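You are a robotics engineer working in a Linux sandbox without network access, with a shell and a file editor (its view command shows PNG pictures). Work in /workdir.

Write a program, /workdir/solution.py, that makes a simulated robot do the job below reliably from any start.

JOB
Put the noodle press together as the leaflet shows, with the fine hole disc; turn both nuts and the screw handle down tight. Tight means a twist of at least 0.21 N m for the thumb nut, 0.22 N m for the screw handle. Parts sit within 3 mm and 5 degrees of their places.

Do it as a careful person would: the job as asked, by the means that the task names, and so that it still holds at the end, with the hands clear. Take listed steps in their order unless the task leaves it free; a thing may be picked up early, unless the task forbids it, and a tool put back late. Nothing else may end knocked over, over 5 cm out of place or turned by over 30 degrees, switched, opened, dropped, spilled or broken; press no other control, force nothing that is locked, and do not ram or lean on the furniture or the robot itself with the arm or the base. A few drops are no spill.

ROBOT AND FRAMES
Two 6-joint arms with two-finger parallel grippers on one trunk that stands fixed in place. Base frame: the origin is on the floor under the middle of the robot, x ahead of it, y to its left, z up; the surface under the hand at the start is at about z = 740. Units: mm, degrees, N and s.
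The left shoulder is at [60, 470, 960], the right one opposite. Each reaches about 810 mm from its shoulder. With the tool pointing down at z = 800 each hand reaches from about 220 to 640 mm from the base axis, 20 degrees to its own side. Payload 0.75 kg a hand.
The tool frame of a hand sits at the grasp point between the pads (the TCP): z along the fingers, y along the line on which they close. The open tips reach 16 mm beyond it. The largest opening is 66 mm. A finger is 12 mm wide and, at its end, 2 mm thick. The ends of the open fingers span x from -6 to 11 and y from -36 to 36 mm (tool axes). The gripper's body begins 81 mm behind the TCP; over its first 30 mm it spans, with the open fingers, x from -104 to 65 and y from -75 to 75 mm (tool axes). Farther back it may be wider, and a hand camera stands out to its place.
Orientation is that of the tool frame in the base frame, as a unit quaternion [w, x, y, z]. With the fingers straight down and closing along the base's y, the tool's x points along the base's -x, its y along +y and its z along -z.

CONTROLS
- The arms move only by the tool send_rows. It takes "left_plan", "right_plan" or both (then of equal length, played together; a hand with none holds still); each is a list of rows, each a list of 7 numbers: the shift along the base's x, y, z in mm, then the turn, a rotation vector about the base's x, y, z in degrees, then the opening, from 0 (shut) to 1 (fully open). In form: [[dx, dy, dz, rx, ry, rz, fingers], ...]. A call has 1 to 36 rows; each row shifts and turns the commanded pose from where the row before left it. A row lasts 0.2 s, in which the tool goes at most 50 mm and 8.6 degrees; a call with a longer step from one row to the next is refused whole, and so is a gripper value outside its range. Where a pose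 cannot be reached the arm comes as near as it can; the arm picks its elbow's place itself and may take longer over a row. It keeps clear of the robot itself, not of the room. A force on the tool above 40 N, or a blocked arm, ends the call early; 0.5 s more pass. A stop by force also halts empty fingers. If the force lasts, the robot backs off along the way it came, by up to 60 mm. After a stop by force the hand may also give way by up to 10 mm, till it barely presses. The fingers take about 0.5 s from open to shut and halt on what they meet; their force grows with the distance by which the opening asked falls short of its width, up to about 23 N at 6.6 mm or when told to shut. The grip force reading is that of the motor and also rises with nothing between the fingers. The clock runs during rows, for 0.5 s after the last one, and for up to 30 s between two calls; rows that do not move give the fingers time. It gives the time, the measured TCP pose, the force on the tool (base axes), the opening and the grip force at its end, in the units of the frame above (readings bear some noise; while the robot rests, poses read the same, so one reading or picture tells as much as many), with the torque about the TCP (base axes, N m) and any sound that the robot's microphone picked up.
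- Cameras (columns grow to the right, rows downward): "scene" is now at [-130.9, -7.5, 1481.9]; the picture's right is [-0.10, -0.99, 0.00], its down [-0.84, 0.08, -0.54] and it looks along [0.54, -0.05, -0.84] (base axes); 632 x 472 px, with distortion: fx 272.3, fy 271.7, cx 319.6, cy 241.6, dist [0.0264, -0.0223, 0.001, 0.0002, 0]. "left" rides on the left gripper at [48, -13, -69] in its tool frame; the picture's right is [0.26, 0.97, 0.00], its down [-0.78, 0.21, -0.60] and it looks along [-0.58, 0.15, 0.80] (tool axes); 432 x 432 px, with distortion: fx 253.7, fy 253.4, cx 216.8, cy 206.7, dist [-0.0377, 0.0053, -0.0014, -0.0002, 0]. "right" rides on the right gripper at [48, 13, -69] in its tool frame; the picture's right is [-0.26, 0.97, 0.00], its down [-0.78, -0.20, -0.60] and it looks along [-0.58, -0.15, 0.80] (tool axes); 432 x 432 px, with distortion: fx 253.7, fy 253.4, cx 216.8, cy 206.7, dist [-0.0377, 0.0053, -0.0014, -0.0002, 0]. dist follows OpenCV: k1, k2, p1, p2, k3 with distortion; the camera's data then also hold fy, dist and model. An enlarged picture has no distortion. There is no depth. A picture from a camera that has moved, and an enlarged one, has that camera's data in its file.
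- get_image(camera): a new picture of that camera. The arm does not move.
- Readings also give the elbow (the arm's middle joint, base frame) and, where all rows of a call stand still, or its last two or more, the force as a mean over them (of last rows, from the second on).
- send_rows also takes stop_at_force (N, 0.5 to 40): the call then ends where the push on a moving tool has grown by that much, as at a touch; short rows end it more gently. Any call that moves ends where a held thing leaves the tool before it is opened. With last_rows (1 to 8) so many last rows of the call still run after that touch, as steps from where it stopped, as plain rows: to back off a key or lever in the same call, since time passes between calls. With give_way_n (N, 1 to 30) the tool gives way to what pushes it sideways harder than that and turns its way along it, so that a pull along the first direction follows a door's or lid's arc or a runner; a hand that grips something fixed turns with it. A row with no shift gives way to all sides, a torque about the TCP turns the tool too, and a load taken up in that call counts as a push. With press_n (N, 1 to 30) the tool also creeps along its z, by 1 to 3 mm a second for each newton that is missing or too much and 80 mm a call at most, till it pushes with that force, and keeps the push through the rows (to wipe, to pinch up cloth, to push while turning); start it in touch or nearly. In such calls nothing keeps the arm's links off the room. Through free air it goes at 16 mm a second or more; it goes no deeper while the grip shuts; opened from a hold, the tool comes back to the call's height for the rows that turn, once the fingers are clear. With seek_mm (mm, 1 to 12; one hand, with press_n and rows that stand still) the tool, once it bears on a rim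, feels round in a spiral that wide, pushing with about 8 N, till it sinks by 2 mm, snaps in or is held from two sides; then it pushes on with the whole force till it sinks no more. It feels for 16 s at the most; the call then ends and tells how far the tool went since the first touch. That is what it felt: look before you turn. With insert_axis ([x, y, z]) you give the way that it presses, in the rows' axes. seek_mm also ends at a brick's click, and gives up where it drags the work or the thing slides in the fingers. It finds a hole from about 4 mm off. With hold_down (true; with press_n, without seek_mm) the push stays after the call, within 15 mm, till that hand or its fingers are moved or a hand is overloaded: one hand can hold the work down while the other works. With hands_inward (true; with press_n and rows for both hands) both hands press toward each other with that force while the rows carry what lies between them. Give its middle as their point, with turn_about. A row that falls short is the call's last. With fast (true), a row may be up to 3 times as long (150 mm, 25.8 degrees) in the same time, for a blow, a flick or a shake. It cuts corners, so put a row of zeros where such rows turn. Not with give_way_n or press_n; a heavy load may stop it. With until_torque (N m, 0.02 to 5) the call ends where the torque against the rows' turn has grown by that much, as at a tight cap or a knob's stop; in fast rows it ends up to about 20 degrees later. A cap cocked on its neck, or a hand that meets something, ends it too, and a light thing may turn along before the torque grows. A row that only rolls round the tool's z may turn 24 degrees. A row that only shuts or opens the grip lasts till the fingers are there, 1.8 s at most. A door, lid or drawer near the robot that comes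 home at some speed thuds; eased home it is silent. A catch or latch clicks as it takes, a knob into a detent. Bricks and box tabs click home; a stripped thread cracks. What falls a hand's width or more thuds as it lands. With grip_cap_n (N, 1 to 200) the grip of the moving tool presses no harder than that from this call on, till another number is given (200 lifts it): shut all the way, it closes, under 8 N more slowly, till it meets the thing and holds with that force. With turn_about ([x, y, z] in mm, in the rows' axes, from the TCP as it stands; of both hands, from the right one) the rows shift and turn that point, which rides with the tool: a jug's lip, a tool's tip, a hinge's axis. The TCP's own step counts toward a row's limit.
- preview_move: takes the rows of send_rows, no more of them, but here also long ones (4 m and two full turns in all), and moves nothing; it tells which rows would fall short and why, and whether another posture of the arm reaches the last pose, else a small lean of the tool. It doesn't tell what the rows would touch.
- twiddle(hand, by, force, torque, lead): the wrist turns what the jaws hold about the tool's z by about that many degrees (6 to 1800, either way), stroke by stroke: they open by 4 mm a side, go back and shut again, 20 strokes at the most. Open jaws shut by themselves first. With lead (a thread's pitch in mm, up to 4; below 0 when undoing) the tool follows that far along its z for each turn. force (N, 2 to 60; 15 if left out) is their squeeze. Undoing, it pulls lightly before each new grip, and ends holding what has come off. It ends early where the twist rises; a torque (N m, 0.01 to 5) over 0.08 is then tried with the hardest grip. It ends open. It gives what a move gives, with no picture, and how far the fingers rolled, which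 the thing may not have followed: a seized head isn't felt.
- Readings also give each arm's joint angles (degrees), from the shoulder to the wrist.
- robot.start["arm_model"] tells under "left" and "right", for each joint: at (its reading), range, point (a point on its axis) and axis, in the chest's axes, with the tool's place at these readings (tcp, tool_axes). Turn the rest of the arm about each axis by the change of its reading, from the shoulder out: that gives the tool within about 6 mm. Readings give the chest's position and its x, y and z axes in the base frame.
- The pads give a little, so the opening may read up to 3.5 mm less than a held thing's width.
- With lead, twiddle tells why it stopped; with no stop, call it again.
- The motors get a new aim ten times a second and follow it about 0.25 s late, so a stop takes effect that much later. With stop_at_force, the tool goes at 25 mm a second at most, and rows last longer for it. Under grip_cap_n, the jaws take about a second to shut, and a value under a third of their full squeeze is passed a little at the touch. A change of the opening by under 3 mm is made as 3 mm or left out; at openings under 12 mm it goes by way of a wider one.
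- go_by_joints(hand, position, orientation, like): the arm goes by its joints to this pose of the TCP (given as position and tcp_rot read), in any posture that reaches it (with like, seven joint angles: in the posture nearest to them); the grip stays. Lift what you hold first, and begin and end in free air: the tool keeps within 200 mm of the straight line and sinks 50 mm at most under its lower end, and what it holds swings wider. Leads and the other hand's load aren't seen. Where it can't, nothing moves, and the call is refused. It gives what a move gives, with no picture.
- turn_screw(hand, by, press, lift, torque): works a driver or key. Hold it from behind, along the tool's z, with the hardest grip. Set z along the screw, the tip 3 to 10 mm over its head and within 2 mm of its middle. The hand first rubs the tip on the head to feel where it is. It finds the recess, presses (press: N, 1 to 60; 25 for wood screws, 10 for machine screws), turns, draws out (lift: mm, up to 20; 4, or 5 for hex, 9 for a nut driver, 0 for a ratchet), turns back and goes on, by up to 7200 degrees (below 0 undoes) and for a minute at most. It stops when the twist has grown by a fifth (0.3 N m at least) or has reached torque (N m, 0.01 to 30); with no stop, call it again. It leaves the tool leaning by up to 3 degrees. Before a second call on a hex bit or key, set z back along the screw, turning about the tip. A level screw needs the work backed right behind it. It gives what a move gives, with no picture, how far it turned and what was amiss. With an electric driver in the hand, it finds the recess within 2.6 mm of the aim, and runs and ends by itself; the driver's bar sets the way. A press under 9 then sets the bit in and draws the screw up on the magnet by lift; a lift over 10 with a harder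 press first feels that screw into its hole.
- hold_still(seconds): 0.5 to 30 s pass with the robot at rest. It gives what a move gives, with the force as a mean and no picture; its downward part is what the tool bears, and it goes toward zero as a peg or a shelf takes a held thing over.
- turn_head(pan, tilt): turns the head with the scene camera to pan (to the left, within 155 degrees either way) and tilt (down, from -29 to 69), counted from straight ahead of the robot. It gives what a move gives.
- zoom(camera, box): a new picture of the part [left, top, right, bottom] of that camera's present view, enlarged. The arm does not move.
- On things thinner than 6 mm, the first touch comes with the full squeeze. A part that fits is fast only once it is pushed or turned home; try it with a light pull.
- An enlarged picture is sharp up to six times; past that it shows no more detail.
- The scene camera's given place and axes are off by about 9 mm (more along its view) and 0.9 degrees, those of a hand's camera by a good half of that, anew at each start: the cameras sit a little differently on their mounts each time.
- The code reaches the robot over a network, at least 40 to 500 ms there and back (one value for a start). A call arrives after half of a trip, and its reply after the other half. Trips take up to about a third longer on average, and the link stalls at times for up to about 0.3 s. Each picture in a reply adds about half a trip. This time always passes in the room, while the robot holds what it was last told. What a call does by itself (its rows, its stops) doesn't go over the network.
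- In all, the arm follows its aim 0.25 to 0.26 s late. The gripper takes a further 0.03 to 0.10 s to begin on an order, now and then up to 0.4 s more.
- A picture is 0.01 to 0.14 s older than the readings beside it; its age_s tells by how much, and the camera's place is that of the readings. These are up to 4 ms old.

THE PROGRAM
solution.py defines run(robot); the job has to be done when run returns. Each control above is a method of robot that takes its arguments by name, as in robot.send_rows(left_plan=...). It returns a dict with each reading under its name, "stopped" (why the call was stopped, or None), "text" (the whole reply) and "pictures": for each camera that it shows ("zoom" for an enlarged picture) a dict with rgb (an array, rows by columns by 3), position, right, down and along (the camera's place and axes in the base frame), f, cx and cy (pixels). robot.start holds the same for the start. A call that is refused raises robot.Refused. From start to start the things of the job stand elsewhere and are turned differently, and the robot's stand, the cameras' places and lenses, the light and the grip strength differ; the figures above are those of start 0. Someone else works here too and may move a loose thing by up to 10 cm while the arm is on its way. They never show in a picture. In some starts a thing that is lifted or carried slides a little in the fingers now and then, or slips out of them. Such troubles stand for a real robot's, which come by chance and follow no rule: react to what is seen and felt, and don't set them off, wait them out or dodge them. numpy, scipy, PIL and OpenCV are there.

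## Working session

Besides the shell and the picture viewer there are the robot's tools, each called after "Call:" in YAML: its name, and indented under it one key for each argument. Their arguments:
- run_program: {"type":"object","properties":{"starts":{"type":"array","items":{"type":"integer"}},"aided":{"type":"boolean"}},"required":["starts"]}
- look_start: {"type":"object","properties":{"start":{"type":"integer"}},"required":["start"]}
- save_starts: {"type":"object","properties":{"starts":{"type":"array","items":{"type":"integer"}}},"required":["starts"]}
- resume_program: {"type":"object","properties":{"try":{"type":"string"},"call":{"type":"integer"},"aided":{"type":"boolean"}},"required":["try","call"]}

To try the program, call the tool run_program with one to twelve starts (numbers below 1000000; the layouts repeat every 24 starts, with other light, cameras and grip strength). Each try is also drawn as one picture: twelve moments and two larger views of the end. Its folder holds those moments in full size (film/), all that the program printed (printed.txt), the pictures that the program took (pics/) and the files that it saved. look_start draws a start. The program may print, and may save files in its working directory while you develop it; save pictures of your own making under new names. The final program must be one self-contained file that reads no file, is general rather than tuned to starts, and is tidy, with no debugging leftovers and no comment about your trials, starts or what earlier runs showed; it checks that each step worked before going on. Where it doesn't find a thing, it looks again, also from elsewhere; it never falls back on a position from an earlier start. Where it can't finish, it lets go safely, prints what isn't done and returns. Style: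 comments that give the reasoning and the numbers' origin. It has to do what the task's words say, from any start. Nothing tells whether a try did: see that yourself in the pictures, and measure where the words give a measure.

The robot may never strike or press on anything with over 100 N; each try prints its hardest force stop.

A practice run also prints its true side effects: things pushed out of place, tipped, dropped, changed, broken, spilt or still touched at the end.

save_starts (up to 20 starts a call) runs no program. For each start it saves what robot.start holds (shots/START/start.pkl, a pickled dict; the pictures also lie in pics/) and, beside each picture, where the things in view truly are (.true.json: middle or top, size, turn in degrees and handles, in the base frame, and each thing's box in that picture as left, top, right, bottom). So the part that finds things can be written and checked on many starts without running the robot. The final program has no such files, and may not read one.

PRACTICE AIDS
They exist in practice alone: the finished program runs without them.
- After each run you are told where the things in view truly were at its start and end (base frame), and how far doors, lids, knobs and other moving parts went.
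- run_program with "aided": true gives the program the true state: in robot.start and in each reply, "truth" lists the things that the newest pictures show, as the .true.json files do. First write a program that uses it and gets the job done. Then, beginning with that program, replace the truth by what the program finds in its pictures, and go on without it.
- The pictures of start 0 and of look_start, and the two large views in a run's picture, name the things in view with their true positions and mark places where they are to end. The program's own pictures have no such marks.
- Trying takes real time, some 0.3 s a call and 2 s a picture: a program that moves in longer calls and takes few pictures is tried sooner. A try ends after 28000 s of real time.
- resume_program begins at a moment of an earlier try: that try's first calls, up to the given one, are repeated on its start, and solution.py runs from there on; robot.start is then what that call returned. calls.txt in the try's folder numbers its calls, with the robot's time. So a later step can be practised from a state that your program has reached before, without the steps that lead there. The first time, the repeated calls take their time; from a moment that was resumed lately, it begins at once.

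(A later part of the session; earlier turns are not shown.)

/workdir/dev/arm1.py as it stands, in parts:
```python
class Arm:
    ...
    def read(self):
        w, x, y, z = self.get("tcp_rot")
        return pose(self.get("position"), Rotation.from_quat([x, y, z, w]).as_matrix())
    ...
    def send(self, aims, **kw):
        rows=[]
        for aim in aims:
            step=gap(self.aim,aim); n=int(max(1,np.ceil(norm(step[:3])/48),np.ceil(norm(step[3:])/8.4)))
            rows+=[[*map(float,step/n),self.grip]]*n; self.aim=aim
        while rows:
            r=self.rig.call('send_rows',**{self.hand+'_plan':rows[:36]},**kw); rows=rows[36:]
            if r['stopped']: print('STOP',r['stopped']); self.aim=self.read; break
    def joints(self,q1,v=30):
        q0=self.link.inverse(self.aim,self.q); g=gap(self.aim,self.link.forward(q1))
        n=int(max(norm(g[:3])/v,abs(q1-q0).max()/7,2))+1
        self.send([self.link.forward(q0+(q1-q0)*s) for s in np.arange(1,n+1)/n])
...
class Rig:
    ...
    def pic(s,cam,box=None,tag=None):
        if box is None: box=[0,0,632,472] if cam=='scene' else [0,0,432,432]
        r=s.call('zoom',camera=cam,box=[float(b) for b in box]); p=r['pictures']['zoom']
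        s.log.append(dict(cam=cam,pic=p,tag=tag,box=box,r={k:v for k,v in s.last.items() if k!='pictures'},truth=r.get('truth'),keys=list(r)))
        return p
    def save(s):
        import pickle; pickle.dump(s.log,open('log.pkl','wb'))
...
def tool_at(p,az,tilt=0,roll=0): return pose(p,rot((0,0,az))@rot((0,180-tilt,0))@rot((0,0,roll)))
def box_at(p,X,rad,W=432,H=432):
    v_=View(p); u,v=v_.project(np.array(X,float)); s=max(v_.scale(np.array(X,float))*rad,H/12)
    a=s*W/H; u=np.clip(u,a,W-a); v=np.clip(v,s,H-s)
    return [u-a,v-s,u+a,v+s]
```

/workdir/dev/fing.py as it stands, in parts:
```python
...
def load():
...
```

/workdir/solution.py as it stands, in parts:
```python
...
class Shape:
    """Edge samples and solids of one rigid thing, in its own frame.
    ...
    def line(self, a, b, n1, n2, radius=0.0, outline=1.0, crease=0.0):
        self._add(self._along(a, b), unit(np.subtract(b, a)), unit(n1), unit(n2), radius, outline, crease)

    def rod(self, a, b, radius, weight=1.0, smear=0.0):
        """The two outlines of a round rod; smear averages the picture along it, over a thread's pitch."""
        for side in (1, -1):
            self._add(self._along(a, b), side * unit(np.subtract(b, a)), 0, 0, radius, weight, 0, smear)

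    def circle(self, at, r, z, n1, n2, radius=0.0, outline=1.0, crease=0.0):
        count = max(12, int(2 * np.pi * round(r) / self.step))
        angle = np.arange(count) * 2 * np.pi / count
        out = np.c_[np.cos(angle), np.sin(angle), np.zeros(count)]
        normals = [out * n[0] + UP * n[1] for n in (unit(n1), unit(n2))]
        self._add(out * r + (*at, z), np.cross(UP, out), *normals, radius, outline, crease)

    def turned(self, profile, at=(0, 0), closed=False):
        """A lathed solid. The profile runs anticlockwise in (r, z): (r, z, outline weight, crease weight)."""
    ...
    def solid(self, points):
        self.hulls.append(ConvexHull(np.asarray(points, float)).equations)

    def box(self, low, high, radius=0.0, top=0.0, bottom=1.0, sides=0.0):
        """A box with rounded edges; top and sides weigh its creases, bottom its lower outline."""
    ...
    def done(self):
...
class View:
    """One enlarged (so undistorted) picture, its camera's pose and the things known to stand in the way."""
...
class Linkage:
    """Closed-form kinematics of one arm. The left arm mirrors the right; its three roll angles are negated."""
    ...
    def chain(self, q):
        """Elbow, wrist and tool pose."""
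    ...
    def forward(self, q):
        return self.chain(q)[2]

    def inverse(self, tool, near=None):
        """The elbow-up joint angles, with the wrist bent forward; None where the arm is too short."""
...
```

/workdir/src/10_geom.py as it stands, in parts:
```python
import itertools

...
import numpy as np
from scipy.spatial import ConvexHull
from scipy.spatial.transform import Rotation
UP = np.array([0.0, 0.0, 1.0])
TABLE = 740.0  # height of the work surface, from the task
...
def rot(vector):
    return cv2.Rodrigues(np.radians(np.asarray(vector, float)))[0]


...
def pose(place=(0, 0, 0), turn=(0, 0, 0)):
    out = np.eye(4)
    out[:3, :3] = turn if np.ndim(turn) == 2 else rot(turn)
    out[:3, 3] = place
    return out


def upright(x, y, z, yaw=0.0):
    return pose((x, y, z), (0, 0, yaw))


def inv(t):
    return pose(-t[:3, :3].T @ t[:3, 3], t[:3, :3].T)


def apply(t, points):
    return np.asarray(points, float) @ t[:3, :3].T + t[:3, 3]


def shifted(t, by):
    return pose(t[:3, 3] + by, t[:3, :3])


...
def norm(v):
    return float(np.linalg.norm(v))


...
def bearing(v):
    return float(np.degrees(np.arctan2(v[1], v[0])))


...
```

```bash
cd /workdir && cat > src/30_parts.py <<'E'
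# ---------------------------------------------------------------- the things of the job (sizes measured in pictures)

def can(r, z0, z1, x=0.0, wall=np.inf):
    """A block of bulk, for keeping clear: centre, half sizes, corner radius, wall thickness."""
    return x, 0, (z0 + z1) / 2, 0, 0, (z1 - z0) / 2, r, wall


def slab(low, high):
    return (*np.add(low, high) / 2, *np.subtract(high, low) / 2, 0, np.inf)


def ring_of(r, z, count=8, x=0.0):
    angle = np.arange(count) * 2 * np.pi / count
    return np.c_[x + r * np.cos(angle), r * np.sin(angle), np.full(count, z)]


def grid(xs, ys, zs):
    return np.array(list(itertools.product(xs, ys, zs)), float)


class Kind:
    """A kind of thing: its edges, its bulk, spots that show its colour, how it lies on the table, and the
    turn after which it looks the same (0 for a round thing)."""

    def __init__(self, name, shape, bulk, spots, period=0, rest=pose()):
        self.name, self.shape, self.spots, self.period, self.rest = name, shape.done(), spots, period, rest
        self.bulk = np.array(bulk, float)
        self.balls = np.vstack([self._skin(*block) for block in self.bulk])

    @staticmethod
    def _skin(x, y, z, hx, hy, hz, r, _):
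        """Points (as balls of no radius) on the outside of one block."""
        def steps(half):
            return np.linspace(-half, half, int(half / 9) + 2)
        if r:
            points = np.vstack([ring_of(r, h, int(r / 3) + 6) for h in steps(hz)])
        else:
            points = grid(steps(hx), steps(hy), steps(hz))
        return np.c_[points + (x, y, z), np.zeros(len(points))]

    def lying(self, x, y, yaw=0.0):
        return upright(x, y, TABLE, yaw) @ self.rest


STUD, STUD_TOP, RING_TOP = 75.0, 220.0, 90.0


def frame_kind():
    s, bulk = Shape(), [slab((-95, -65, 0), (95, 65, 12)), can(33, 70, RING_TOP, wall=5)]
    s.box((-95, -65, 0), (95, 65, 12), 3, bottom=0.5)
    for x in (-STUD, STUD):
        s.rod((x, 0, 21), (x, 0, 190), 7)
        s.rod((x, 0, 191), (x, 0, 218), 3.7, 0.6, 2.5)
        s.turned([(11, 12, 0, 0), (11, 18, 0.3, 0), (7, 20, 0, 0), (7, 190, 1, 0.3), (3.6, 190, 0, 0),
                  (3.6, 219, 0, 0), (3.3, STUD_TOP, 1, 0.3), (0, STUD_TOP, 0, 0)], (x, 0))
        near, far = sorted(np.sign(x) * np.array([31, 86]))
        s.box((near, -11, 70), (far, 11, 82), 2)
        bulk += [can(7, 12, 190, x), can(4, 190, STUD_TOP, x), can(11, 12, 18, x), slab((near, -11, 70), (far, 11, 82))]
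    s.turned([(19, 70, 1, 0), (33, 70, 1, 0), (33, RING_TOP, 1, 0.5), (28.4, RING_TOP, 1, 0.5), (26.3, 74, 0, 0.3),
              (19, 74, 1, 0.3)], closed=True)
    s.rod((0, 0, 70), (0, 0, RING_TOP), 33)
    return Kind("frame", s, bulk, {"green": grid((-85, -45, 0, 45, 85), (-55, -30, 30, 55), (12,))}, 180)


def dish_kind():
    s = Shape()
    s.turned([(0, 0, 0, 0), (41.1, 0, 1, 0), (50.15, 15.9, 1, 0), (50.3, 17, 1, 0.5), (47.2, 17, 1, 1),
              (40.4, 1.2, 0, 1), (0, 1.2, 0, 0)])
    return Kind("dish", s, [can(50.3, 0, 17, wall=9)], {"grey": np.r_[ring_of(44, 9, 12), ring_of(20, 1)]})


def disc_kind():
    s = Shape(1.0)
    s.turned([(0, 0, 0, 0), (23.7, 0, 1, 0), (25.5, 1.8, 1, 0), (25.5, 2.4, 1, 0), (24.9, 3, 1, 0), (0, 3, 0, 0)])
    # Both discs lie on stands 12 mm high.
    return Kind("disc", s, [can(25.5, 0, 3)], {"brass": ring_of(21.5, 3, 12)}, rest=pose((0, 0, 12)))


def barrel_kind():
    s = Shape()
    s.turned([(21.5, 0, 1, 0), (24, 0, 1, 0), (25, 1, 1, 0), (25, 58.5, 1, 0), (23.5, 60, 1, 0), (21.5, 60, 1, 1)],
             closed=True)
    s.rod((0, 0, 2), (0, 0, 58), 25)
    return Kind("barrel", s, [can(25, 0, 60, wall=3.5)], {"brass": np.r_[ring_of(20, 8), ring_of(20, 28)]})


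def piston_kind():
    s = Shape(1.0)
    s.turned([(0, 0, 0, 0), (19.9, 0, 1, 0), (20.9, 1, 1, 0), (20.9, 19, 1, 0), (19.9, 20, 1, 0), (8.9, 20, 0, 0.4),
              (8.9, 74, 1, 0), (7.9, 75, 1, 0.3), (0, 75, 0, 0)])
    s.rod((0, 0, 2), (0, 0, 18), 20.9)
    s.rod((0, 0, 20), (0, 0, 73), 8.9)
    return Kind("piston", s, [can(20.9, 0, 20), can(8.9, 20, 75)],
                {"grey": np.r_[ring_of(16, 10), grid((0,), (0,), (35, 45, 55, 65))]})


def bar_kind():
    s = Shape()
    s.box((-92, -15, 0), (92, 15, 14), 0.2, top=0.3, bottom=0.6)
    for x in (-STUD, STUD):
        s.circle((x, 0), 4.75, 14, (0, 1), (-1, 0), 0, 1, 1)
    s.turned([(14, 14, 0, 1), (14, 22, 1, 0.3), (8.4, 22, 1, 0.5), (6.4, 20, 0, 0), (0, 20, 0, 0)])
    s.rod((0, 0, 15), (0, 0, 21), 14)
    return Kind("bar", s, [slab((-92, -15, 0), (92, 15, 14)), can(14, 14, 22)],
                {"green": grid((-86, -60, -45, -30, 30, 45, 60, 86), (-8, 8), (10,)), "brass": ring_of(11, 22, 6)}, 180)


def nut_kind():
    s = Shape(0.8)
    s.turned([(4.3, 0, 0, 0), (9.6, 0, 1, 0), (9.6, 4.4, 0, 0), (14.83, 4.4, 0.6, 0), (14.83, 14.9, 0.6, 0),
              (13.7, 16, 0.6, 0), (4.3, 16, 1, 1)], closed=True)
    s.rod((0, 0, 4.4), (0, 0, 15), 14.9)
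    return Kind("nut", s, [can(15, 4.4, 16), can(9.6, 0, 4.4)], {"brass": ring_of(10, 16)})


def screw_kind():
    s = Shape(1.0)
    s.box((-31, -9, 81), (31, 9, 99), 6)
    s.turned([(0, 0, 0, 0), (4, 0, 1, 0), (5, 1.5, 0, 0), (5, 57, 0, 0), (11, 57, 1, 0.5), (11, 63, 1, 0.5),
              (7, 63, 0, 0.3), (7, 83, 0, 0)])
    s.rod((0, 0, 3), (0, 0, 55), 5.56, 0.6, 4)
    s.rod((0, 0, 57), (0, 0, 63), 11)
    s.rod((0, 0, 63), (0, 0, 81), 7)
    # Lying, it rests on collar and handle, so its tip points 3 degrees up.
    return Kind("screw", s, [can(6, 0, 57), can(11, 57, 63), can(7, 63, 81), slab((-31, -9, 81), (31, 9, 99))],
                {"red": grid((-24, -12, 0, 12, 24), (0,), (87, 93)), "grey": grid((0,), (0,), (10, 25, 40, 60))},
                360, pose((0, 60, 14.1), (93, 0, 0)))


FRAME, DISH, DISC, BARREL, PISTON, BAR, NUT, SCREW = (make() for make in (
    frame_kind, dish_kind, disc_kind, barrel_kind, piston_kind, bar_kind, nut_kind, screw_kind))


# ---------------------------------------------------------------- the gripper (tool axes)

WIDEST, TIP = 66.0, 16.0


def finger_section(z, opening):
    """x range, inner and outer y of a finger at depth z. The fingers are wedges whose tips meet first."""
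    back = TIP - z
    inner = opening / 2 - 0.1 + 0.103 * back
    return -1.8 - 0.371 * back, 8.2 + 0.17 * back, inner, inner + 1.9 + 0.447 * back


@functools.lru_cache(64)
def jaws(opening):
    """The fingers as the hand's camera sees them."""
    s = Shape(0.7)
    for side in (-1, 1):
        def corner(z, which):
            low, high, inner, outer = finger_section(z, opening)
            x, y = ((high - 0.02 * (TIP - z), inner), (low, inner), (high + 0.02 * (TIP - z) - 0.2, outer), (low, outer))[which]
            return x, side * y, z
        inside, outside, front, back = (0, -side, -0.1), (0, side, 0.35), (1, 0, 0.2), (-1, 0, 0.35)
        s.line(corner(TIP, 0), corner(-29, 0), inside, front)
        s.line(corner(TIP, 1), corner(-39, 1), inside, back)
        s.line(corner(TIP, 2), corner(-19, 2), outside, front)
        s.line(corner(TIP, 0), corner(TIP, 1), inside, UP)
        s.line(corner(TIP, 0), corner(TIP, 2), front, UP)
        s.solid([corner(z, k) for z in (TIP, -52) for k in range(4)])
        s.solid([corner(z, k) for z in (-36, -75) for k in range(4)]
                + [(30, side * y, -52) for y in finger_section(-52, opening)[2:]])
    return s.done()


@functools.lru_cache(64)
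def hand_balls(hand, opening):
    """Balls (x, y, z, radius) that fill the fingers, and those that fill the rest of the hand."""
    fingers = []
    for z in (15, 9, 2, -7, -18, -30, -42, -54, -68):
        low, high, inner, outer = finger_section(max(z, -56), opening)
        r = min((outer - inner) / 2, 1 + (TIP - z) / 4)
        # The pad is 12 mm wide about the TCP; near its root the finger bulges toward the camera.
        low, high = min(low, -6), 29 if z < -45 else high
        fingers += [(x, side * (inner + outer) / 2, z, r) for side in (-1, 1)
                    for x in np.linspace(low + 0.7 * r, high - 0.7 * r, 3)]
    body = [(x, y, -95, 17) for x in (-21, 11) for y in np.linspace(-62, 62, 8)]
    body += [(52, 16 if hand == "right" else -16, -93, 17), (32, 0, -98, 14),  # the hand's camera on its stalk
             (-96, 0, -121, 27), (-80, 0, -138, 27), (-50, 0, -135, 20),  # the housing opposite
             (-8, 0, -130, 38), (0, 0, -165, 33), (0, 0, -200, 38)]
    return np.array(fingers), np.array(body, float)


E
sed -i 's/^import itertools$/import functools\nimport itertools/' src/10_geom.py
cat > src/60_room.py <<'E'
# ---------------------------------------------------------------- keeping clear

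def moved_balls(place, balls):
    return np.c_[apply(place, balls[:, :3]), balls[:, 3]]


class Obstacles:
    """The table, the bulk of some things, and some balls (the other arm)."""

    def __init__(self, things, balls=None):
        blocks = [(place @ pose(block[:3]), block[3:]) for kind, place in things for block in kind.bulk]
        back = np.array([inv(place) for place, _ in blocks]).reshape(-1, 4, 4)
        self.turns, self.shifts = back[:, :3, :3], back[:, :3, 3]
        self.sizes = np.array([size for _, size in blocks]).reshape(-1, 5)
        self.centres = np.array([place[:3, 3] for place, _ in blocks]).reshape(-1, 3)
        self.radii = np.hypot(np.hypot(*self.sizes[:, :2].T) + self.sizes[:, 3], self.sizes[:, 2])
        self.balls = balls

    def room(self, balls, table=True, enough=40.0):
        """The least gap between the balls and any obstacle, up to enough."""
        points, radius = balls[:, :3], balls[:, 3]
        least = min(enough, (points[:, 2] - radius).min() - TABLE) if table else enough
        low, high = (points - radius[:, None]).min(0), (points + radius[:, None]).max(0)
        near = np.linalg.norm(self.centres - self.centres.clip(low, high), axis=1) < self.radii + enough
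        if near.any():
            hx, hy, hz, r, wall = self.sizes[near].T[:, :, None]
            x, y, z = np.abs(self.turns[near] @ points.T + self.shifts[near][:, :, None]).transpose(1, 0, 2)
            x, y, z = x - hx, y - hy, z - hz
            out = np.hypot(x.clip(0), y.clip(0)) + np.minimum(np.maximum(x, y), 0) - r
            out = np.maximum(out, -out - wall)
            distance = np.hypot(out.clip(0), z.clip(0)) + np.minimum(np.maximum(out, z), 0)
            least = min(least, (distance - radius).min())
        if self.balls is not None:
            other = self.balls[:, :3]
            other = self.balls[np.linalg.norm(other - other.clip(low, high), axis=1) < self.balls[:, 3] + enough]
            if len(other):
                least = min(least, (cdist(points, other[:, :3]) - radius[:, None] - other[:, 3]).min())
        return float(least)


E
sed -i 's/^from scipy.spatial import ConvexHull$/from scipy.spatial import ConvexHull\nfrom scipy.spatial.distance import cdist/' src/10_geom.py
cat > dev/expB.py <<'E'
NAMES={'press frame':FRAME,'catch dish':DISH,'fine hole disc':DISC,'star disc':DISC,'press barrel':BARREL,'press piston':PISTON,'cross bar':BAR,'thumb nut':NUT,'screw handle':SCREW}
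def balls_at(a,q):
    e,w,T=a.link.chain(q); f,b=hand_balls(a.hand,66)
    arm=[(*(e+(w-e)*s),38) for s in np.linspace(0,1,7)]
    return np.r_[moved_balls(T,np.r_[f,b]),arm]
def run(robot):
    rig=Rig(robot); A={h:Arm(rig,h) for h in('left','right')}; rng=np.random.default_rng(1)
    park=np.array([0,-25,105,0,100,0.])
    for h,s in(('left',1),('right',-1)):
        A[h].joints(park+[0,0,0,0,0,0])
    sc=rig.pic('scene',tag='full'); v=View(sc)
    for x in(360,580):
        for y in(450,225,0,-225,-450): rig.pic('scene',box_at(sc,(x,y,770),135,632,472),'tile')
    rig.pic('scene',box_at(sc,(700,0,870),300,632,472),'leaflet')
    rig.pic('scene',tag='full')
    fr=[t for t in rig.truth if t['name']=='press frame'][0]; F=upright(*fr['centre'][:2],740,fr['yaw'])
    class W: bulk=np.array([slab((590,-500,0),(1200,560,270)),slab((0,-900,0),(1200,900,95))])
    ob=Obstacles([(FRAME,F),(W,pose((0,0,740)))])
    for h,s in(('left',1),('right',-1)):
        a=A[h]; C=pose((48,-13*s,-69),Rotation.from_matrix(np.array([[.26*s,.97,0],[-.78,.21*s,-.6],[-.58,.15*s,.8]]).T).as_matrix())
        a.joints(np.array([-35*s,-10,100,0,90,0.]))
        for g in(.15,.5,1):
            a.grip=g; a.send([a.aim]*3); rig.pic(h,[40,100,392,432],'fingers')
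        cur=a.q; n=0
        for _ in range(20000):
            P=np.array([rng.uniform(250,560),rng.uniform(-150,450)*s+.5*F[1,3],rng.uniform(860,1100)])
            az=bearing(P-a.link.shoulder)
            T=pose(P,rot(rng.normal(size=3)*[9,9,0])@tool_at(P,az,rng.uniform(0,15),rng.uniform(-165,165))[:3,:3])
            q=a.link.inverse(T)
            if q is None or q[4]<25 or q[4]>118 or q[2]<25 or abs(q[3])>80: continue
            c=apply(inv(T@C),apply(F,[(0,0,60),(75,0,150),(-75,0,150)]))
            if (c[:,2]<60).any() or abs(c[:,:2]/c[:,2:]).max()>.75 or c[0,2]>420: continue
            if min(ob.room(balls_at(a,cur+(q-cur)*t)) for t in np.linspace(.1,1,20))<28: continue
            a.joints(q,40); a.send([a.aim]*2); cur=q; n+=1
            rig.pic(h,None,'look')
            if n%5==0:
                for sg in(1,-1):
                    d=sg*np.array([1,1.5,-1.5,2,2,2]); a.joints(q+d); a.joints(q); a.send([a.aim]*2); rig.pic(h,None,'back%d'%sg)
            if n>=25: break
        a.send([shifted(a.aim,[0,0,0])]); 
        up=np.array([cur[0],-15,85,0,100,cur[5]])
        print(h,n,min(ob.room(balls_at(a,cur+(up-cur)*t)) for t in np.linspace(.1,1,20)))
        a.joints(up); a.joints(park)
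    rig.save()
E
cat src/*.py dev/arm1.py dev/expB.py > solution.py; python3 -c "
exec(open('/workdir/solution.py').read())
print([ (k.name,len(k.balls)) for k in (FRAME,DISH,DISC,BARREL,PISTON,BAR,NUT,SCREW)])
import pickle
L=Linkage(pickle.load(open('/workdir/shots/0/start.pkl','rb')),'right'); print(L.forward(np.array([0,-25,105,0,100,0.])),L.forward(np.array([35,-10,100,0,90,0.])),L.forward(np.array([35,-15,85,0,100,0.])))
"
```

```text
[('frame', 581), ('dish', 44), ('disc', 28), ('barrel', 70), ('piston', 76), ('bar', 92), ('nut', 40), ('screw', 127)]
[[  -1.      0.      0.    282.83]
 [   0.      1.      0.   -469.9 ]
 [  -0.      0.     -1.   1109.31]
 [   0.      0.      0.      1.  ]] [[  -0.82   -0.57    0.    311.3 ]
 [  -0.57    0.82    0.   -294.08]
 [  -0.      0.     -1.   1065.94]
 [   0.      0.      0.      1.  ]] [[  -0.81   -0.57    0.14  303.06]
 [  -0.56    0.82    0.1  -299.85]
 [  -0.17    0.     -0.98 1170.97]
 [   0.      0.      0.      1.  ]]
```

```bash
cd /workdir && sed -i 's/n>=25/n>=20/; s/n%5==0/n%10==0/' dev/expB.py && cat src/*.py dev/arm1.py dev/expB.py > solution.py
```

```text
(no output)
```

Call:
run_program:
  starts: [24,25,26,27,28,29,30,31,32,33,34,35]
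  aided: true

```text
start 24: the program ran to its end; ended at 280 s after 187 calls; force stops 0; side effects: none; picture: runs/011_start24/film.png
truly, at the start (base frame, mm): press frame middle [466.0, -44.0, 850.0], turned -123.0 degrees; catch dish middle [427.0, 390.0, 748.0], turned -143.0 degrees; fine hole disc middle [300.0, 240.0, 753.0], turned -90.0 degrees; press barrel middle [298.0, 62.0, 770.0], turned 52.0 degrees; press piston middle [324.0, -210.0, 777.0], turned 111.0 degrees; cross bar middle [456.0, -425.0, 751.0], turned -172.0 degrees; thumb nut middle [421.0, -228.0, 748.0], turned 3.0 degrees; thumb nut middle [317.0, -88.0, 748.0], turned -164.0 degrees; screw handle middle [289.0, -315.0, 752.0], turned 161.0 degrees; star disc middle [300.0, 140.0, 753.0], turned -90.0 degrees
truly, at the end (base frame, mm): press frame middle [466.0, -44.0, 850.0], turned -123.0 degrees; catch dish middle [427.0, 390.0, 748.0], turned -143.0 degrees; fine hole disc middle [300.0, 240.0, 753.0], turned -90.0 degrees; press barrel middle [298.0, 62.0, 770.0], turned 52.0 degrees; press piston middle [324.0, -210.0, 777.0], turned 111.0 degrees; cross bar middle [456.0, -425.0, 751.0], turned -172.0 degrees; thumb nut middle [421.0, -228.0, 748.0], turned 3.0 degrees; thumb nut middle [317.0, -88.0, 748.0], turned -164.0 degrees; screw handle middle [289.0, -315.0, 752.0], turned 161.0 degrees
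left 20 40.0
right 20 40.0

start 25: the program ran to its end; ended at 298 s after 188 calls; force stops 0; side effects: none; picture: runs/011_start25/film.png
truly, at the start (base frame, mm): press frame middle [390.0, 58.0, 850.0], turned 7.0 degrees; catch dish middle [620.0, 393.0, 748.0], turned -11.0 degrees; fine hole disc middle [354.0, 294.0, 753.0], turned -82.0 degrees; press barrel middle [558.0, 170.0, 770.0], turned -99.0 degrees; press piston middle [359.0, -69.0, 777.0], turned 86.0 degrees; cross bar middle [399.0, -306.0, 751.0], turned 117.0 degrees; thumb nut middle [553.0, -222.0, 748.0], turned -153.0 degrees; thumb nut middle [489.0, -176.0, 748.0], turned 157.0 degrees; screw handle middle [536.0, -85.0, 752.0], turned -69.0 degrees; star disc middle [350.0, 190.0, 753.0], turned -90.0 degrees
truly, at the end (base frame, mm): press frame middle [390.0, 58.0, 850.0], turned 7.0 degrees; catch dish middle [620.0, 393.0, 748.0], turned -11.0 degrees; fine hole disc middle [354.0, 294.0, 753.0], turned -82.0 degrees; press barrel middle [558.0, 170.0, 770.0], turned -99.0 degrees; press piston middle [359.0, -69.0, 777.0], turned 86.0 degrees; cross bar middle [399.0, -306.0, 751.0], turned 117.0 degrees; thumb nut middle [553.0, -222.0, 748.0], turned -153.0 degrees; thumb nut middle [489.0, -176.0, 748.0], turned 157.0 degrees; screw handle middle [536.0, -85.0, 752.0], turned -69.0 degrees
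left 20 40.0
right 20 40.0

start 26: the program ran to its end; ended at 243 s after 187 calls; force stops 0; side effects: none; picture: runs/011_start26/film.png
truly, at the start (base frame, mm): press frame middle [492.0, 72.0, 850.0], turned -56.0 degrees; catch dish middle [597.0, 384.0, 748.0], turned 99.0 degrees; fine hole disc middle [403.0, 335.0, 753.0], turned -95.0 degrees; press barrel middle [661.0, 207.0, 770.0], turned -179.0 degrees; press piston middle [445.0, -98.0, 777.0], turned 94.0 degrees; cross bar middle [619.0, -207.0, 751.0], turned -112.0 degrees; thumb nut middle [521.0, -314.0, 748.0], turned -154.0 degrees; thumb nut middle [649.0, 52.0, 748.0], turned -13.0 degrees; screw handle middle [335.0, -87.0, 752.0], turned 21.0 degrees; star disc middle [400.0, 240.0, 753.0], turned -90.0 degrees
truly, at the end (base frame, mm): press frame middle [492.0, 72.0, 850.0], turned -56.0 degrees; catch dish middle [597.0, 384.0, 748.0], turned 99.0 degrees; fine hole disc middle [403.0, 335.0, 753.0], turned -95.0 degrees; press barrel middle [661.0, 207.0, 770.0], turned -179.0 degrees; press piston middle [445.0, -98.0, 777.0], turned 94.0 degrees; cross bar middle [619.0, -207.0, 751.0], turned -112.0 degrees; thumb nut middle [521.0, -314.0, 748.0], turned -154.0 degrees; thumb nut middle [649.0, 52.0, 748.0], turned -13.0 degrees; screw handle middle [335.0, -87.0, 752.0], turned 21.0 degrees; star disc middle [400.0, 240.0, 753.0], turned -90.0 degrees
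left 20 40.0
right 20 40.0

start 27: the program ran to its end; ended at 231 s after 188 calls; force stops 0; side effects: none; picture: runs/011_start27/film.png
truly, at the start (base frame, mm): press frame middle [455.0, 49.0, 850.0], turned 86.0 degrees; catch dish middle [471.0, 415.0, 748.0], turned 177.0 degrees; fine hole disc middle [350.0, 285.0, 753.0], turned -104.0 degrees; press barrel middle [457.0, 273.0, 770.0], turned -92.0 degrees; press piston middle [628.0, -212.0, 777.0], turned -84.0 degrees; cross bar middle [446.0, -194.0, 751.0], turned -78.0 degrees; thumb nut middle [323.0, -136.0, 748.0], turned 81.0 degrees; thumb nut middle [327.0, -39.0, 748.0], turned -52.0 degrees; screw handle middle [339.0, -240.0, 752.0], turned 17.0 degrees; star disc middle [350.0, 190.0, 753.0], turned -90.0 degrees; noodle press leaflet middle [672.0, 78.0, 873.0], turned -82.0 degrees
truly, at the end (base frame, mm): press frame middle [455.0, 49.0, 850.0], turned 86.0 degrees; catch dish middle [471.0, 415.0, 748.0], turned 177.0 degrees; fine hole disc middle [350.0, 285.0, 753.0], turned -104.0 degrees; press barrel middle [457.0, 273.0, 770.0], turned -92.0 degrees; press piston middle [628.0, -212.0, 777.0], turned -84.0 degrees; cross bar middle [446.0, -194.0, 751.0], turned -78.0 degrees; thumb nut middle [323.0, -136.0, 748.0], turned 81.0 degrees; thumb nut middle [327.0, -39.0, 748.0], turned -52.0 degrees; screw handle middle [339.0, -240.0, 752.0], turned 17.0 degrees
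left 20 40.0
right 20 40.0

start 28: the program ran to its end; ended at 222 s after 187 calls; force stops 0; side effects: none; picture: runs/011_start28/film.png
truly, at the start (base frame, mm): press frame middle [477.0, -5.0, 850.0], turned -112.0 degrees; catch dish middle [453.0, 224.0, 748.0], turned -71.0 degrees; fine hole disc middle [294.0, 147.0, 753.0], turned -89.0 degrees; press barrel middle [353.0, -212.0, 770.0], turned -157.0 degrees; press piston middle [308.0, -38.0, 777.0], turned 84.0 degrees; cross bar middle [457.0, -530.0, 751.0], turned -163.0 degrees; thumb nut middle [431.0, -238.0, 748.0], turned 84.0 degrees; thumb nut middle [488.0, -189.0, 748.0], turned 164.0 degrees; screw handle middle [373.0, -331.0, 752.0], turned -75.0 degrees; star disc middle [300.0, 40.0, 753.0], turned -90.0 degrees
truly, at the end (base frame, mm): press frame middle [477.0, -5.0, 850.0], turned -112.0 degrees; catch dish middle [453.0, 224.0, 748.0], turned -71.0 degrees; fine hole disc middle [294.0, 147.0, 753.0], turned -89.0 degrees; press barrel middle [353.0, -212.0, 770.0], turned -157.0 degrees; press piston middle [308.0, -38.0, 777.0], turned 84.0 degrees; cross bar middle [457.0, -530.0, 751.0], turned -163.0 degrees; thumb nut middle [431.0, -238.0, 748.0], turned 84.0 degrees; thumb nut middle [488.0, -189.0, 748.0], turned 164.0 degrees; screw handle middle [373.0, -331.0, 752.0], turned -75.0 degrees
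left 20 40.0
right 20 40.0

start 29: the program ran to its end; ended at 256 s after 187 calls; force stops 0; side effects: none; picture: runs/011_start29/film.png
truly, at the start (base frame, mm): press frame middle [504.0, 248.0, 850.0], turned 4.0 degrees; catch dish middle [501.0, 454.0, 748.0], turned -2.0 degrees; fine hole disc middle [352.0, 489.0, 753.0], turned -84.0 degrees; press barrel middle [357.0, 291.0, 770.0], turned -90.0 degrees; press piston middle [466.0, 119.0, 777.0], turned 162.0 degrees; cross bar middle [567.0, -83.0, 751.0], turned -53.0 degrees; thumb nut middle [309.0, 210.0, 748.0], turned 83.0 degrees; thumb nut middle [357.0, -85.0, 748.0], turned 50.0 degrees; screw handle middle [339.0, -240.0, 752.0], turned -30.0 degrees; star disc middle [350.0, 390.0, 753.0], turned -90.0 degrees
truly, at the end (base frame, mm): press frame middle [504.0, 248.0, 850.0], turned 4.0 degrees; catch dish middle [501.0, 454.0, 748.0], turned -2.0 degrees; fine hole disc middle [352.0, 489.0, 753.0], turned -84.0 degrees; press barrel middle [357.0, 291.0, 770.0], turned -90.0 degrees; press piston middle [466.0, 119.0, 777.0], turned 162.0 degrees; cross bar middle [567.0, -83.0, 751.0], turned -53.0 degrees; thumb nut middle [309.0, 210.0, 748.0], turned 83.0 degrees; thumb nut middle [357.0, -85.0, 748.0], turned 50.0 degrees; screw handle middle [339.0, -240.0, 752.0], turned -30.0 degrees; star disc middle [350.0, 390.0, 753.0], turned -90.0 degrees
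left 20 40.0
right 20 40.0

start 30: the program ran to its end; ended at 328 s after 187 calls; force stops 0; side effects: none; picture: runs/011_start30/film.png
truly, at the start (base frame, mm): press frame middle [498.0, -227.0, 850.0], turned 177.0 degrees; catch dish middle [488.0, 131.0, 748.0], turned -154.0 degrees; fine hole disc middle [353.0, 89.0, 753.0], turned -94.0 degrees; press barrel middle [339.0, 157.0, 770.0], turned -1.0 degrees; press piston middle [439.0, -91.0, 777.0], turned 174.0 degrees; cross bar middle [483.0, -483.0, 751.0], turned -129.0 degrees; thumb nut middle [356.0, -186.0, 748.0], turned 46.0 degrees; thumb nut middle [643.0, -285.0, 748.0], turned 173.0 degrees; screw handle middle [328.0, -431.0, 752.0], turned -120.0 degrees; star disc middle [350.0, -10.0, 753.0], turned -90.0 degrees
truly, at the end (base frame, mm): press frame middle [498.0, -227.0, 850.0], turned 177.0 degrees; catch dish middle [488.0, 131.0, 748.0], turned -154.0 degrees; fine hole disc middle [353.0, 89.0, 753.0], turned -94.0 degrees; press barrel middle [339.0, 157.0, 770.0], turned -1.0 degrees; press piston middle [439.0, -91.0, 777.0], turned 174.0 degrees; cross bar middle [483.0, -483.0, 751.0], turned -129.0 degrees; thumb nut middle [356.0, -186.0, 748.0], turned 46.0 degrees; thumb nut middle [643.0, -285.0, 748.0], turned 173.0 degrees; screw handle middle [328.0, -431.0, 752.0], turned -120.0 degrees
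left 20 40.0
right 20 40.0

start 31: the program ran to its end; ended at 263 s after 189 calls; force stops 0; side effects: none; picture: runs/011_start31/film.png
truly, at the start (base frame, mm): press frame middle [366.0, -89.0, 850.0], turned -173.0 degrees; catch dish middle [463.0, 290.0, 748.0], turned 50.0 degrees; fine hole disc middle [300.0, 240.0, 753.0], turned -90.0 degrees; press barrel middle [402.0, 41.0, 770.0], turned 158.0 degrees; press piston middle [295.0, -452.0, 777.0], turned 172.0 degrees; cross bar middle [437.0, -454.0, 751.0], turned -44.0 degrees; thumb nut middle [566.0, -156.0, 748.0], turned 167.0 degrees; thumb nut middle [368.0, -301.0, 748.0], turned -25.0 degrees; screw handle middle [511.0, -292.0, 752.0], turned 34.0 degrees; star disc middle [300.0, 140.0, 753.0], turned -90.0 degrees; noodle press leaflet middle [723.0, -65.0, 873.0], turned -92.0 degrees
truly, at the end (base frame, mm): press frame middle [366.0, -89.0, 850.0], turned -173.0 degrees; catch dish middle [463.0, 290.0, 748.0], turned 50.0 degrees; fine hole disc middle [300.0, 240.0, 753.0], turned -90.0 degrees; press barrel middle [402.0, 41.0, 770.0], turned 158.0 degrees; press piston middle [295.0, -452.0, 777.0], turned 172.0 degrees; cross bar middle [437.0, -454.0, 751.0], turned -44.0 degrees; thumb nut middle [566.0, -156.0, 748.0], turned 167.0 degrees; thumb nut middle [368.0, -301.0, 748.0], turned -25.0 degrees; screw handle middle [511.0, -292.0, 752.0], turned 34.0 degrees
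left 20 40.0
right 20 40.0

start 32: the program ran to its end; ended at 245 s after 188 calls; force stops 0; side effects: none; picture: runs/011_start32/film.png
truly, at the start (base frame, mm): press frame middle [469.0, 40.0, 850.0], turned -112.0 degrees; catch dish middle [478.0, 424.0, 748.0], turned -123.0 degrees; fine hole disc middle [305.0, 291.0, 753.0], turned -91.0 degrees; press barrel middle [455.0, 256.0, 770.0], turned 177.0 degrees; press piston middle [524.0, -154.0, 777.0], turned -167.0 degrees; cross bar middle [528.0, -400.0, 751.0], turned -153.0 degrees; thumb nut middle [346.0, -171.0, 748.0], turned 15.0 degrees; thumb nut middle [371.0, -362.0, 748.0], turned -34.0 degrees; screw handle middle [464.0, -249.0, 752.0], turned -1.0 degrees; star disc middle [300.0, 190.0, 753.0], turned -90.0 degrees
truly, at the end (base frame, mm): press frame middle [469.0, 40.0, 850.0], turned -112.0 degrees; catch dish middle [478.0, 424.0, 748.0], turned -123.0 degrees; fine hole disc middle [305.0, 291.0, 753.0], turned -91.0 degrees; press barrel middle [455.0, 256.0, 770.0], turned 177.0 degrees; press piston middle [524.0, -154.0, 777.0], turned -167.0 degrees; cross bar middle [528.0, -400.0, 751.0], turned -153.0 degrees; thumb nut middle [346.0, -171.0, 748.0], turned 15.0 degrees; thumb nut middle [371.0, -362.0, 748.0], turned -34.0 degrees; screw handle middle [464.0, -249.0, 752.0], turned -1.0 degrees
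left 20 40.0
right 20 40.0

start 33: the program ran to its end; ended at 212 s after 187 calls; force stops 0; side effects: none; picture: runs/011_start33/film.png
truly, at the start (base frame, mm): press frame middle [514.0, 57.0, 850.0], turned -57.0 degrees; catch dish middle [483.0, 297.0, 748.0], turned 82.0 degrees; fine hole disc middle [350.0, 290.0, 753.0], turned -90.0 degrees; press barrel middle [607.0, 240.0, 770.0], turned -119.0 degrees; press piston middle [319.0, -102.0, 777.0], turned -174.0 degrees; cross bar middle [534.0, -236.0, 751.0], turned -99.0 degrees; thumb nut middle [421.0, -231.0, 748.0], turned 79.0 degrees; thumb nut middle [623.0, -307.0, 748.0], turned 156.0 degrees; screw handle middle [426.0, -121.0, 752.0], turned -174.0 degrees; star disc middle [350.0, 190.0, 753.0], turned -90.0 degrees
truly, at the end (base frame, mm): press frame middle [514.0, 57.0, 850.0], turned -57.0 degrees; catch dish middle [483.0, 297.0, 748.0], turned 82.0 degrees; fine hole disc middle [350.0, 290.0, 753.0], turned -90.0 degrees; press barrel middle [607.0, 240.0, 770.0], turned -119.0 degrees; press piston middle [319.0, -102.0, 777.0], turned -174.0 degrees; cross bar middle [534.0, -236.0, 751.0], turned -99.0 degrees; thumb nut middle [421.0, -231.0, 748.0], turned 79.0 degrees; thumb nut middle [623.0, -307.0, 748.0], turned 156.0 degrees; screw handle middle [426.0, -121.0, 752.0], turned -174.0 degrees
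left 20 40.0
right 20 40.0

start 34: the program ran to its end; ended at 241 s after 187 calls; force stops 0; side effects: none; picture: runs/011_start34/film.png
truly, at the start (base frame, mm): press frame middle [474.0, -8.0, 850.0], turned -134.0 degrees; catch dish middle [573.0, 335.0, 748.0], turned -170.0 degrees; fine hole disc middle [346.0, 284.0, 753.0], turned -94.0 degrees; press barrel middle [489.0, 206.0, 770.0], turned 64.0 degrees; press piston middle [325.0, -208.0, 777.0], turned -7.0 degrees; cross bar middle [623.0, -364.0, 751.0], turned -3.0 degrees; thumb nut middle [318.0, -324.0, 748.0], turned -169.0 degrees; thumb nut middle [415.0, -238.0, 748.0], turned 94.0 degrees; screw handle middle [397.0, -302.0, 752.0], turned -151.0 degrees; star disc middle [350.0, 190.0, 753.0], turned -90.0 degrees; noodle press leaflet middle [742.0, 20.0, 873.0], turned -79.0 degrees
truly, at the end (base frame, mm): press frame middle [474.0, -8.0, 850.0], turned -134.0 degrees; catch dish middle [573.0, 335.0, 748.0], turned -170.0 degrees; fine hole disc middle [346.0, 284.0, 753.0], turned -94.0 degrees; press barrel middle [489.0, 206.0, 770.0], turned 64.0 degrees; press piston middle [325.0, -208.0, 777.0], turned -7.0 degrees; cross bar middle [623.0, -364.0, 751.0], turned -3.0 degrees; thumb nut middle [318.0, -324.0, 748.0], turned -169.0 degrees; thumb nut middle [415.0, -238.0, 748.0], turned 94.0 degrees; screw handle middle [397.0, -302.0, 752.0], turned -151.0 degrees
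left 20 40.0
right 20 40.0

start 35: the program ran to its end; ended at 251 s after 187 calls; force stops 0; side effects: none; picture: runs/011_start35/film.png
truly, at the start (base frame, mm): press frame middle [465.0, 244.0, 850.0], turned -151.0 degrees; catch dish middle [545.0, 419.0, 748.0], turned 81.0 degrees; fine hole disc middle [300.0, 440.0, 753.0], turned -90.0 degrees; press barrel middle [377.0, 68.0, 770.0], turned 92.0 degrees; press piston middle [346.0, -277.0, 777.0], turned -156.0 degrees; cross bar middle [474.0, -224.0, 751.0], turned 124.0 degrees; thumb nut middle [503.0, -14.0, 748.0], turned 78.0 degrees; thumb nut middle [470.0, 89.0, 748.0], turned -151.0 degrees; screw handle middle [398.0, -42.0, 752.0], turned -59.0 degrees; star disc middle [300.0, 340.0, 753.0], turned -90.0 degrees
truly, at the end (base frame, mm): press frame middle [465.0, 244.0, 850.0], turned -151.0 degrees; catch dish middle [545.0, 419.0, 748.0], turned 81.0 degrees; fine hole disc middle [300.0, 440.0, 753.0], turned -90.0 degrees; press barrel middle [377.0, 68.0, 770.0], turned 92.0 degrees; press piston middle [346.0, -277.0, 777.0], turned -156.0 degrees; cross bar middle [474.0, -224.0, 751.0], turned 124.0 degrees; thumb nut middle [503.0, -14.0, 748.0], turned 78.0 degrees; thumb nut middle [470.0, 89.0, 748.0], turned -151.0 degrees; screw handle middle [398.0, -42.0, 752.0], turned -59.0 degrees; star disc middle [300.0, 340.0, 753.0], turned -90.0 degrees
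left 20 40.0
right 20 40.0
```

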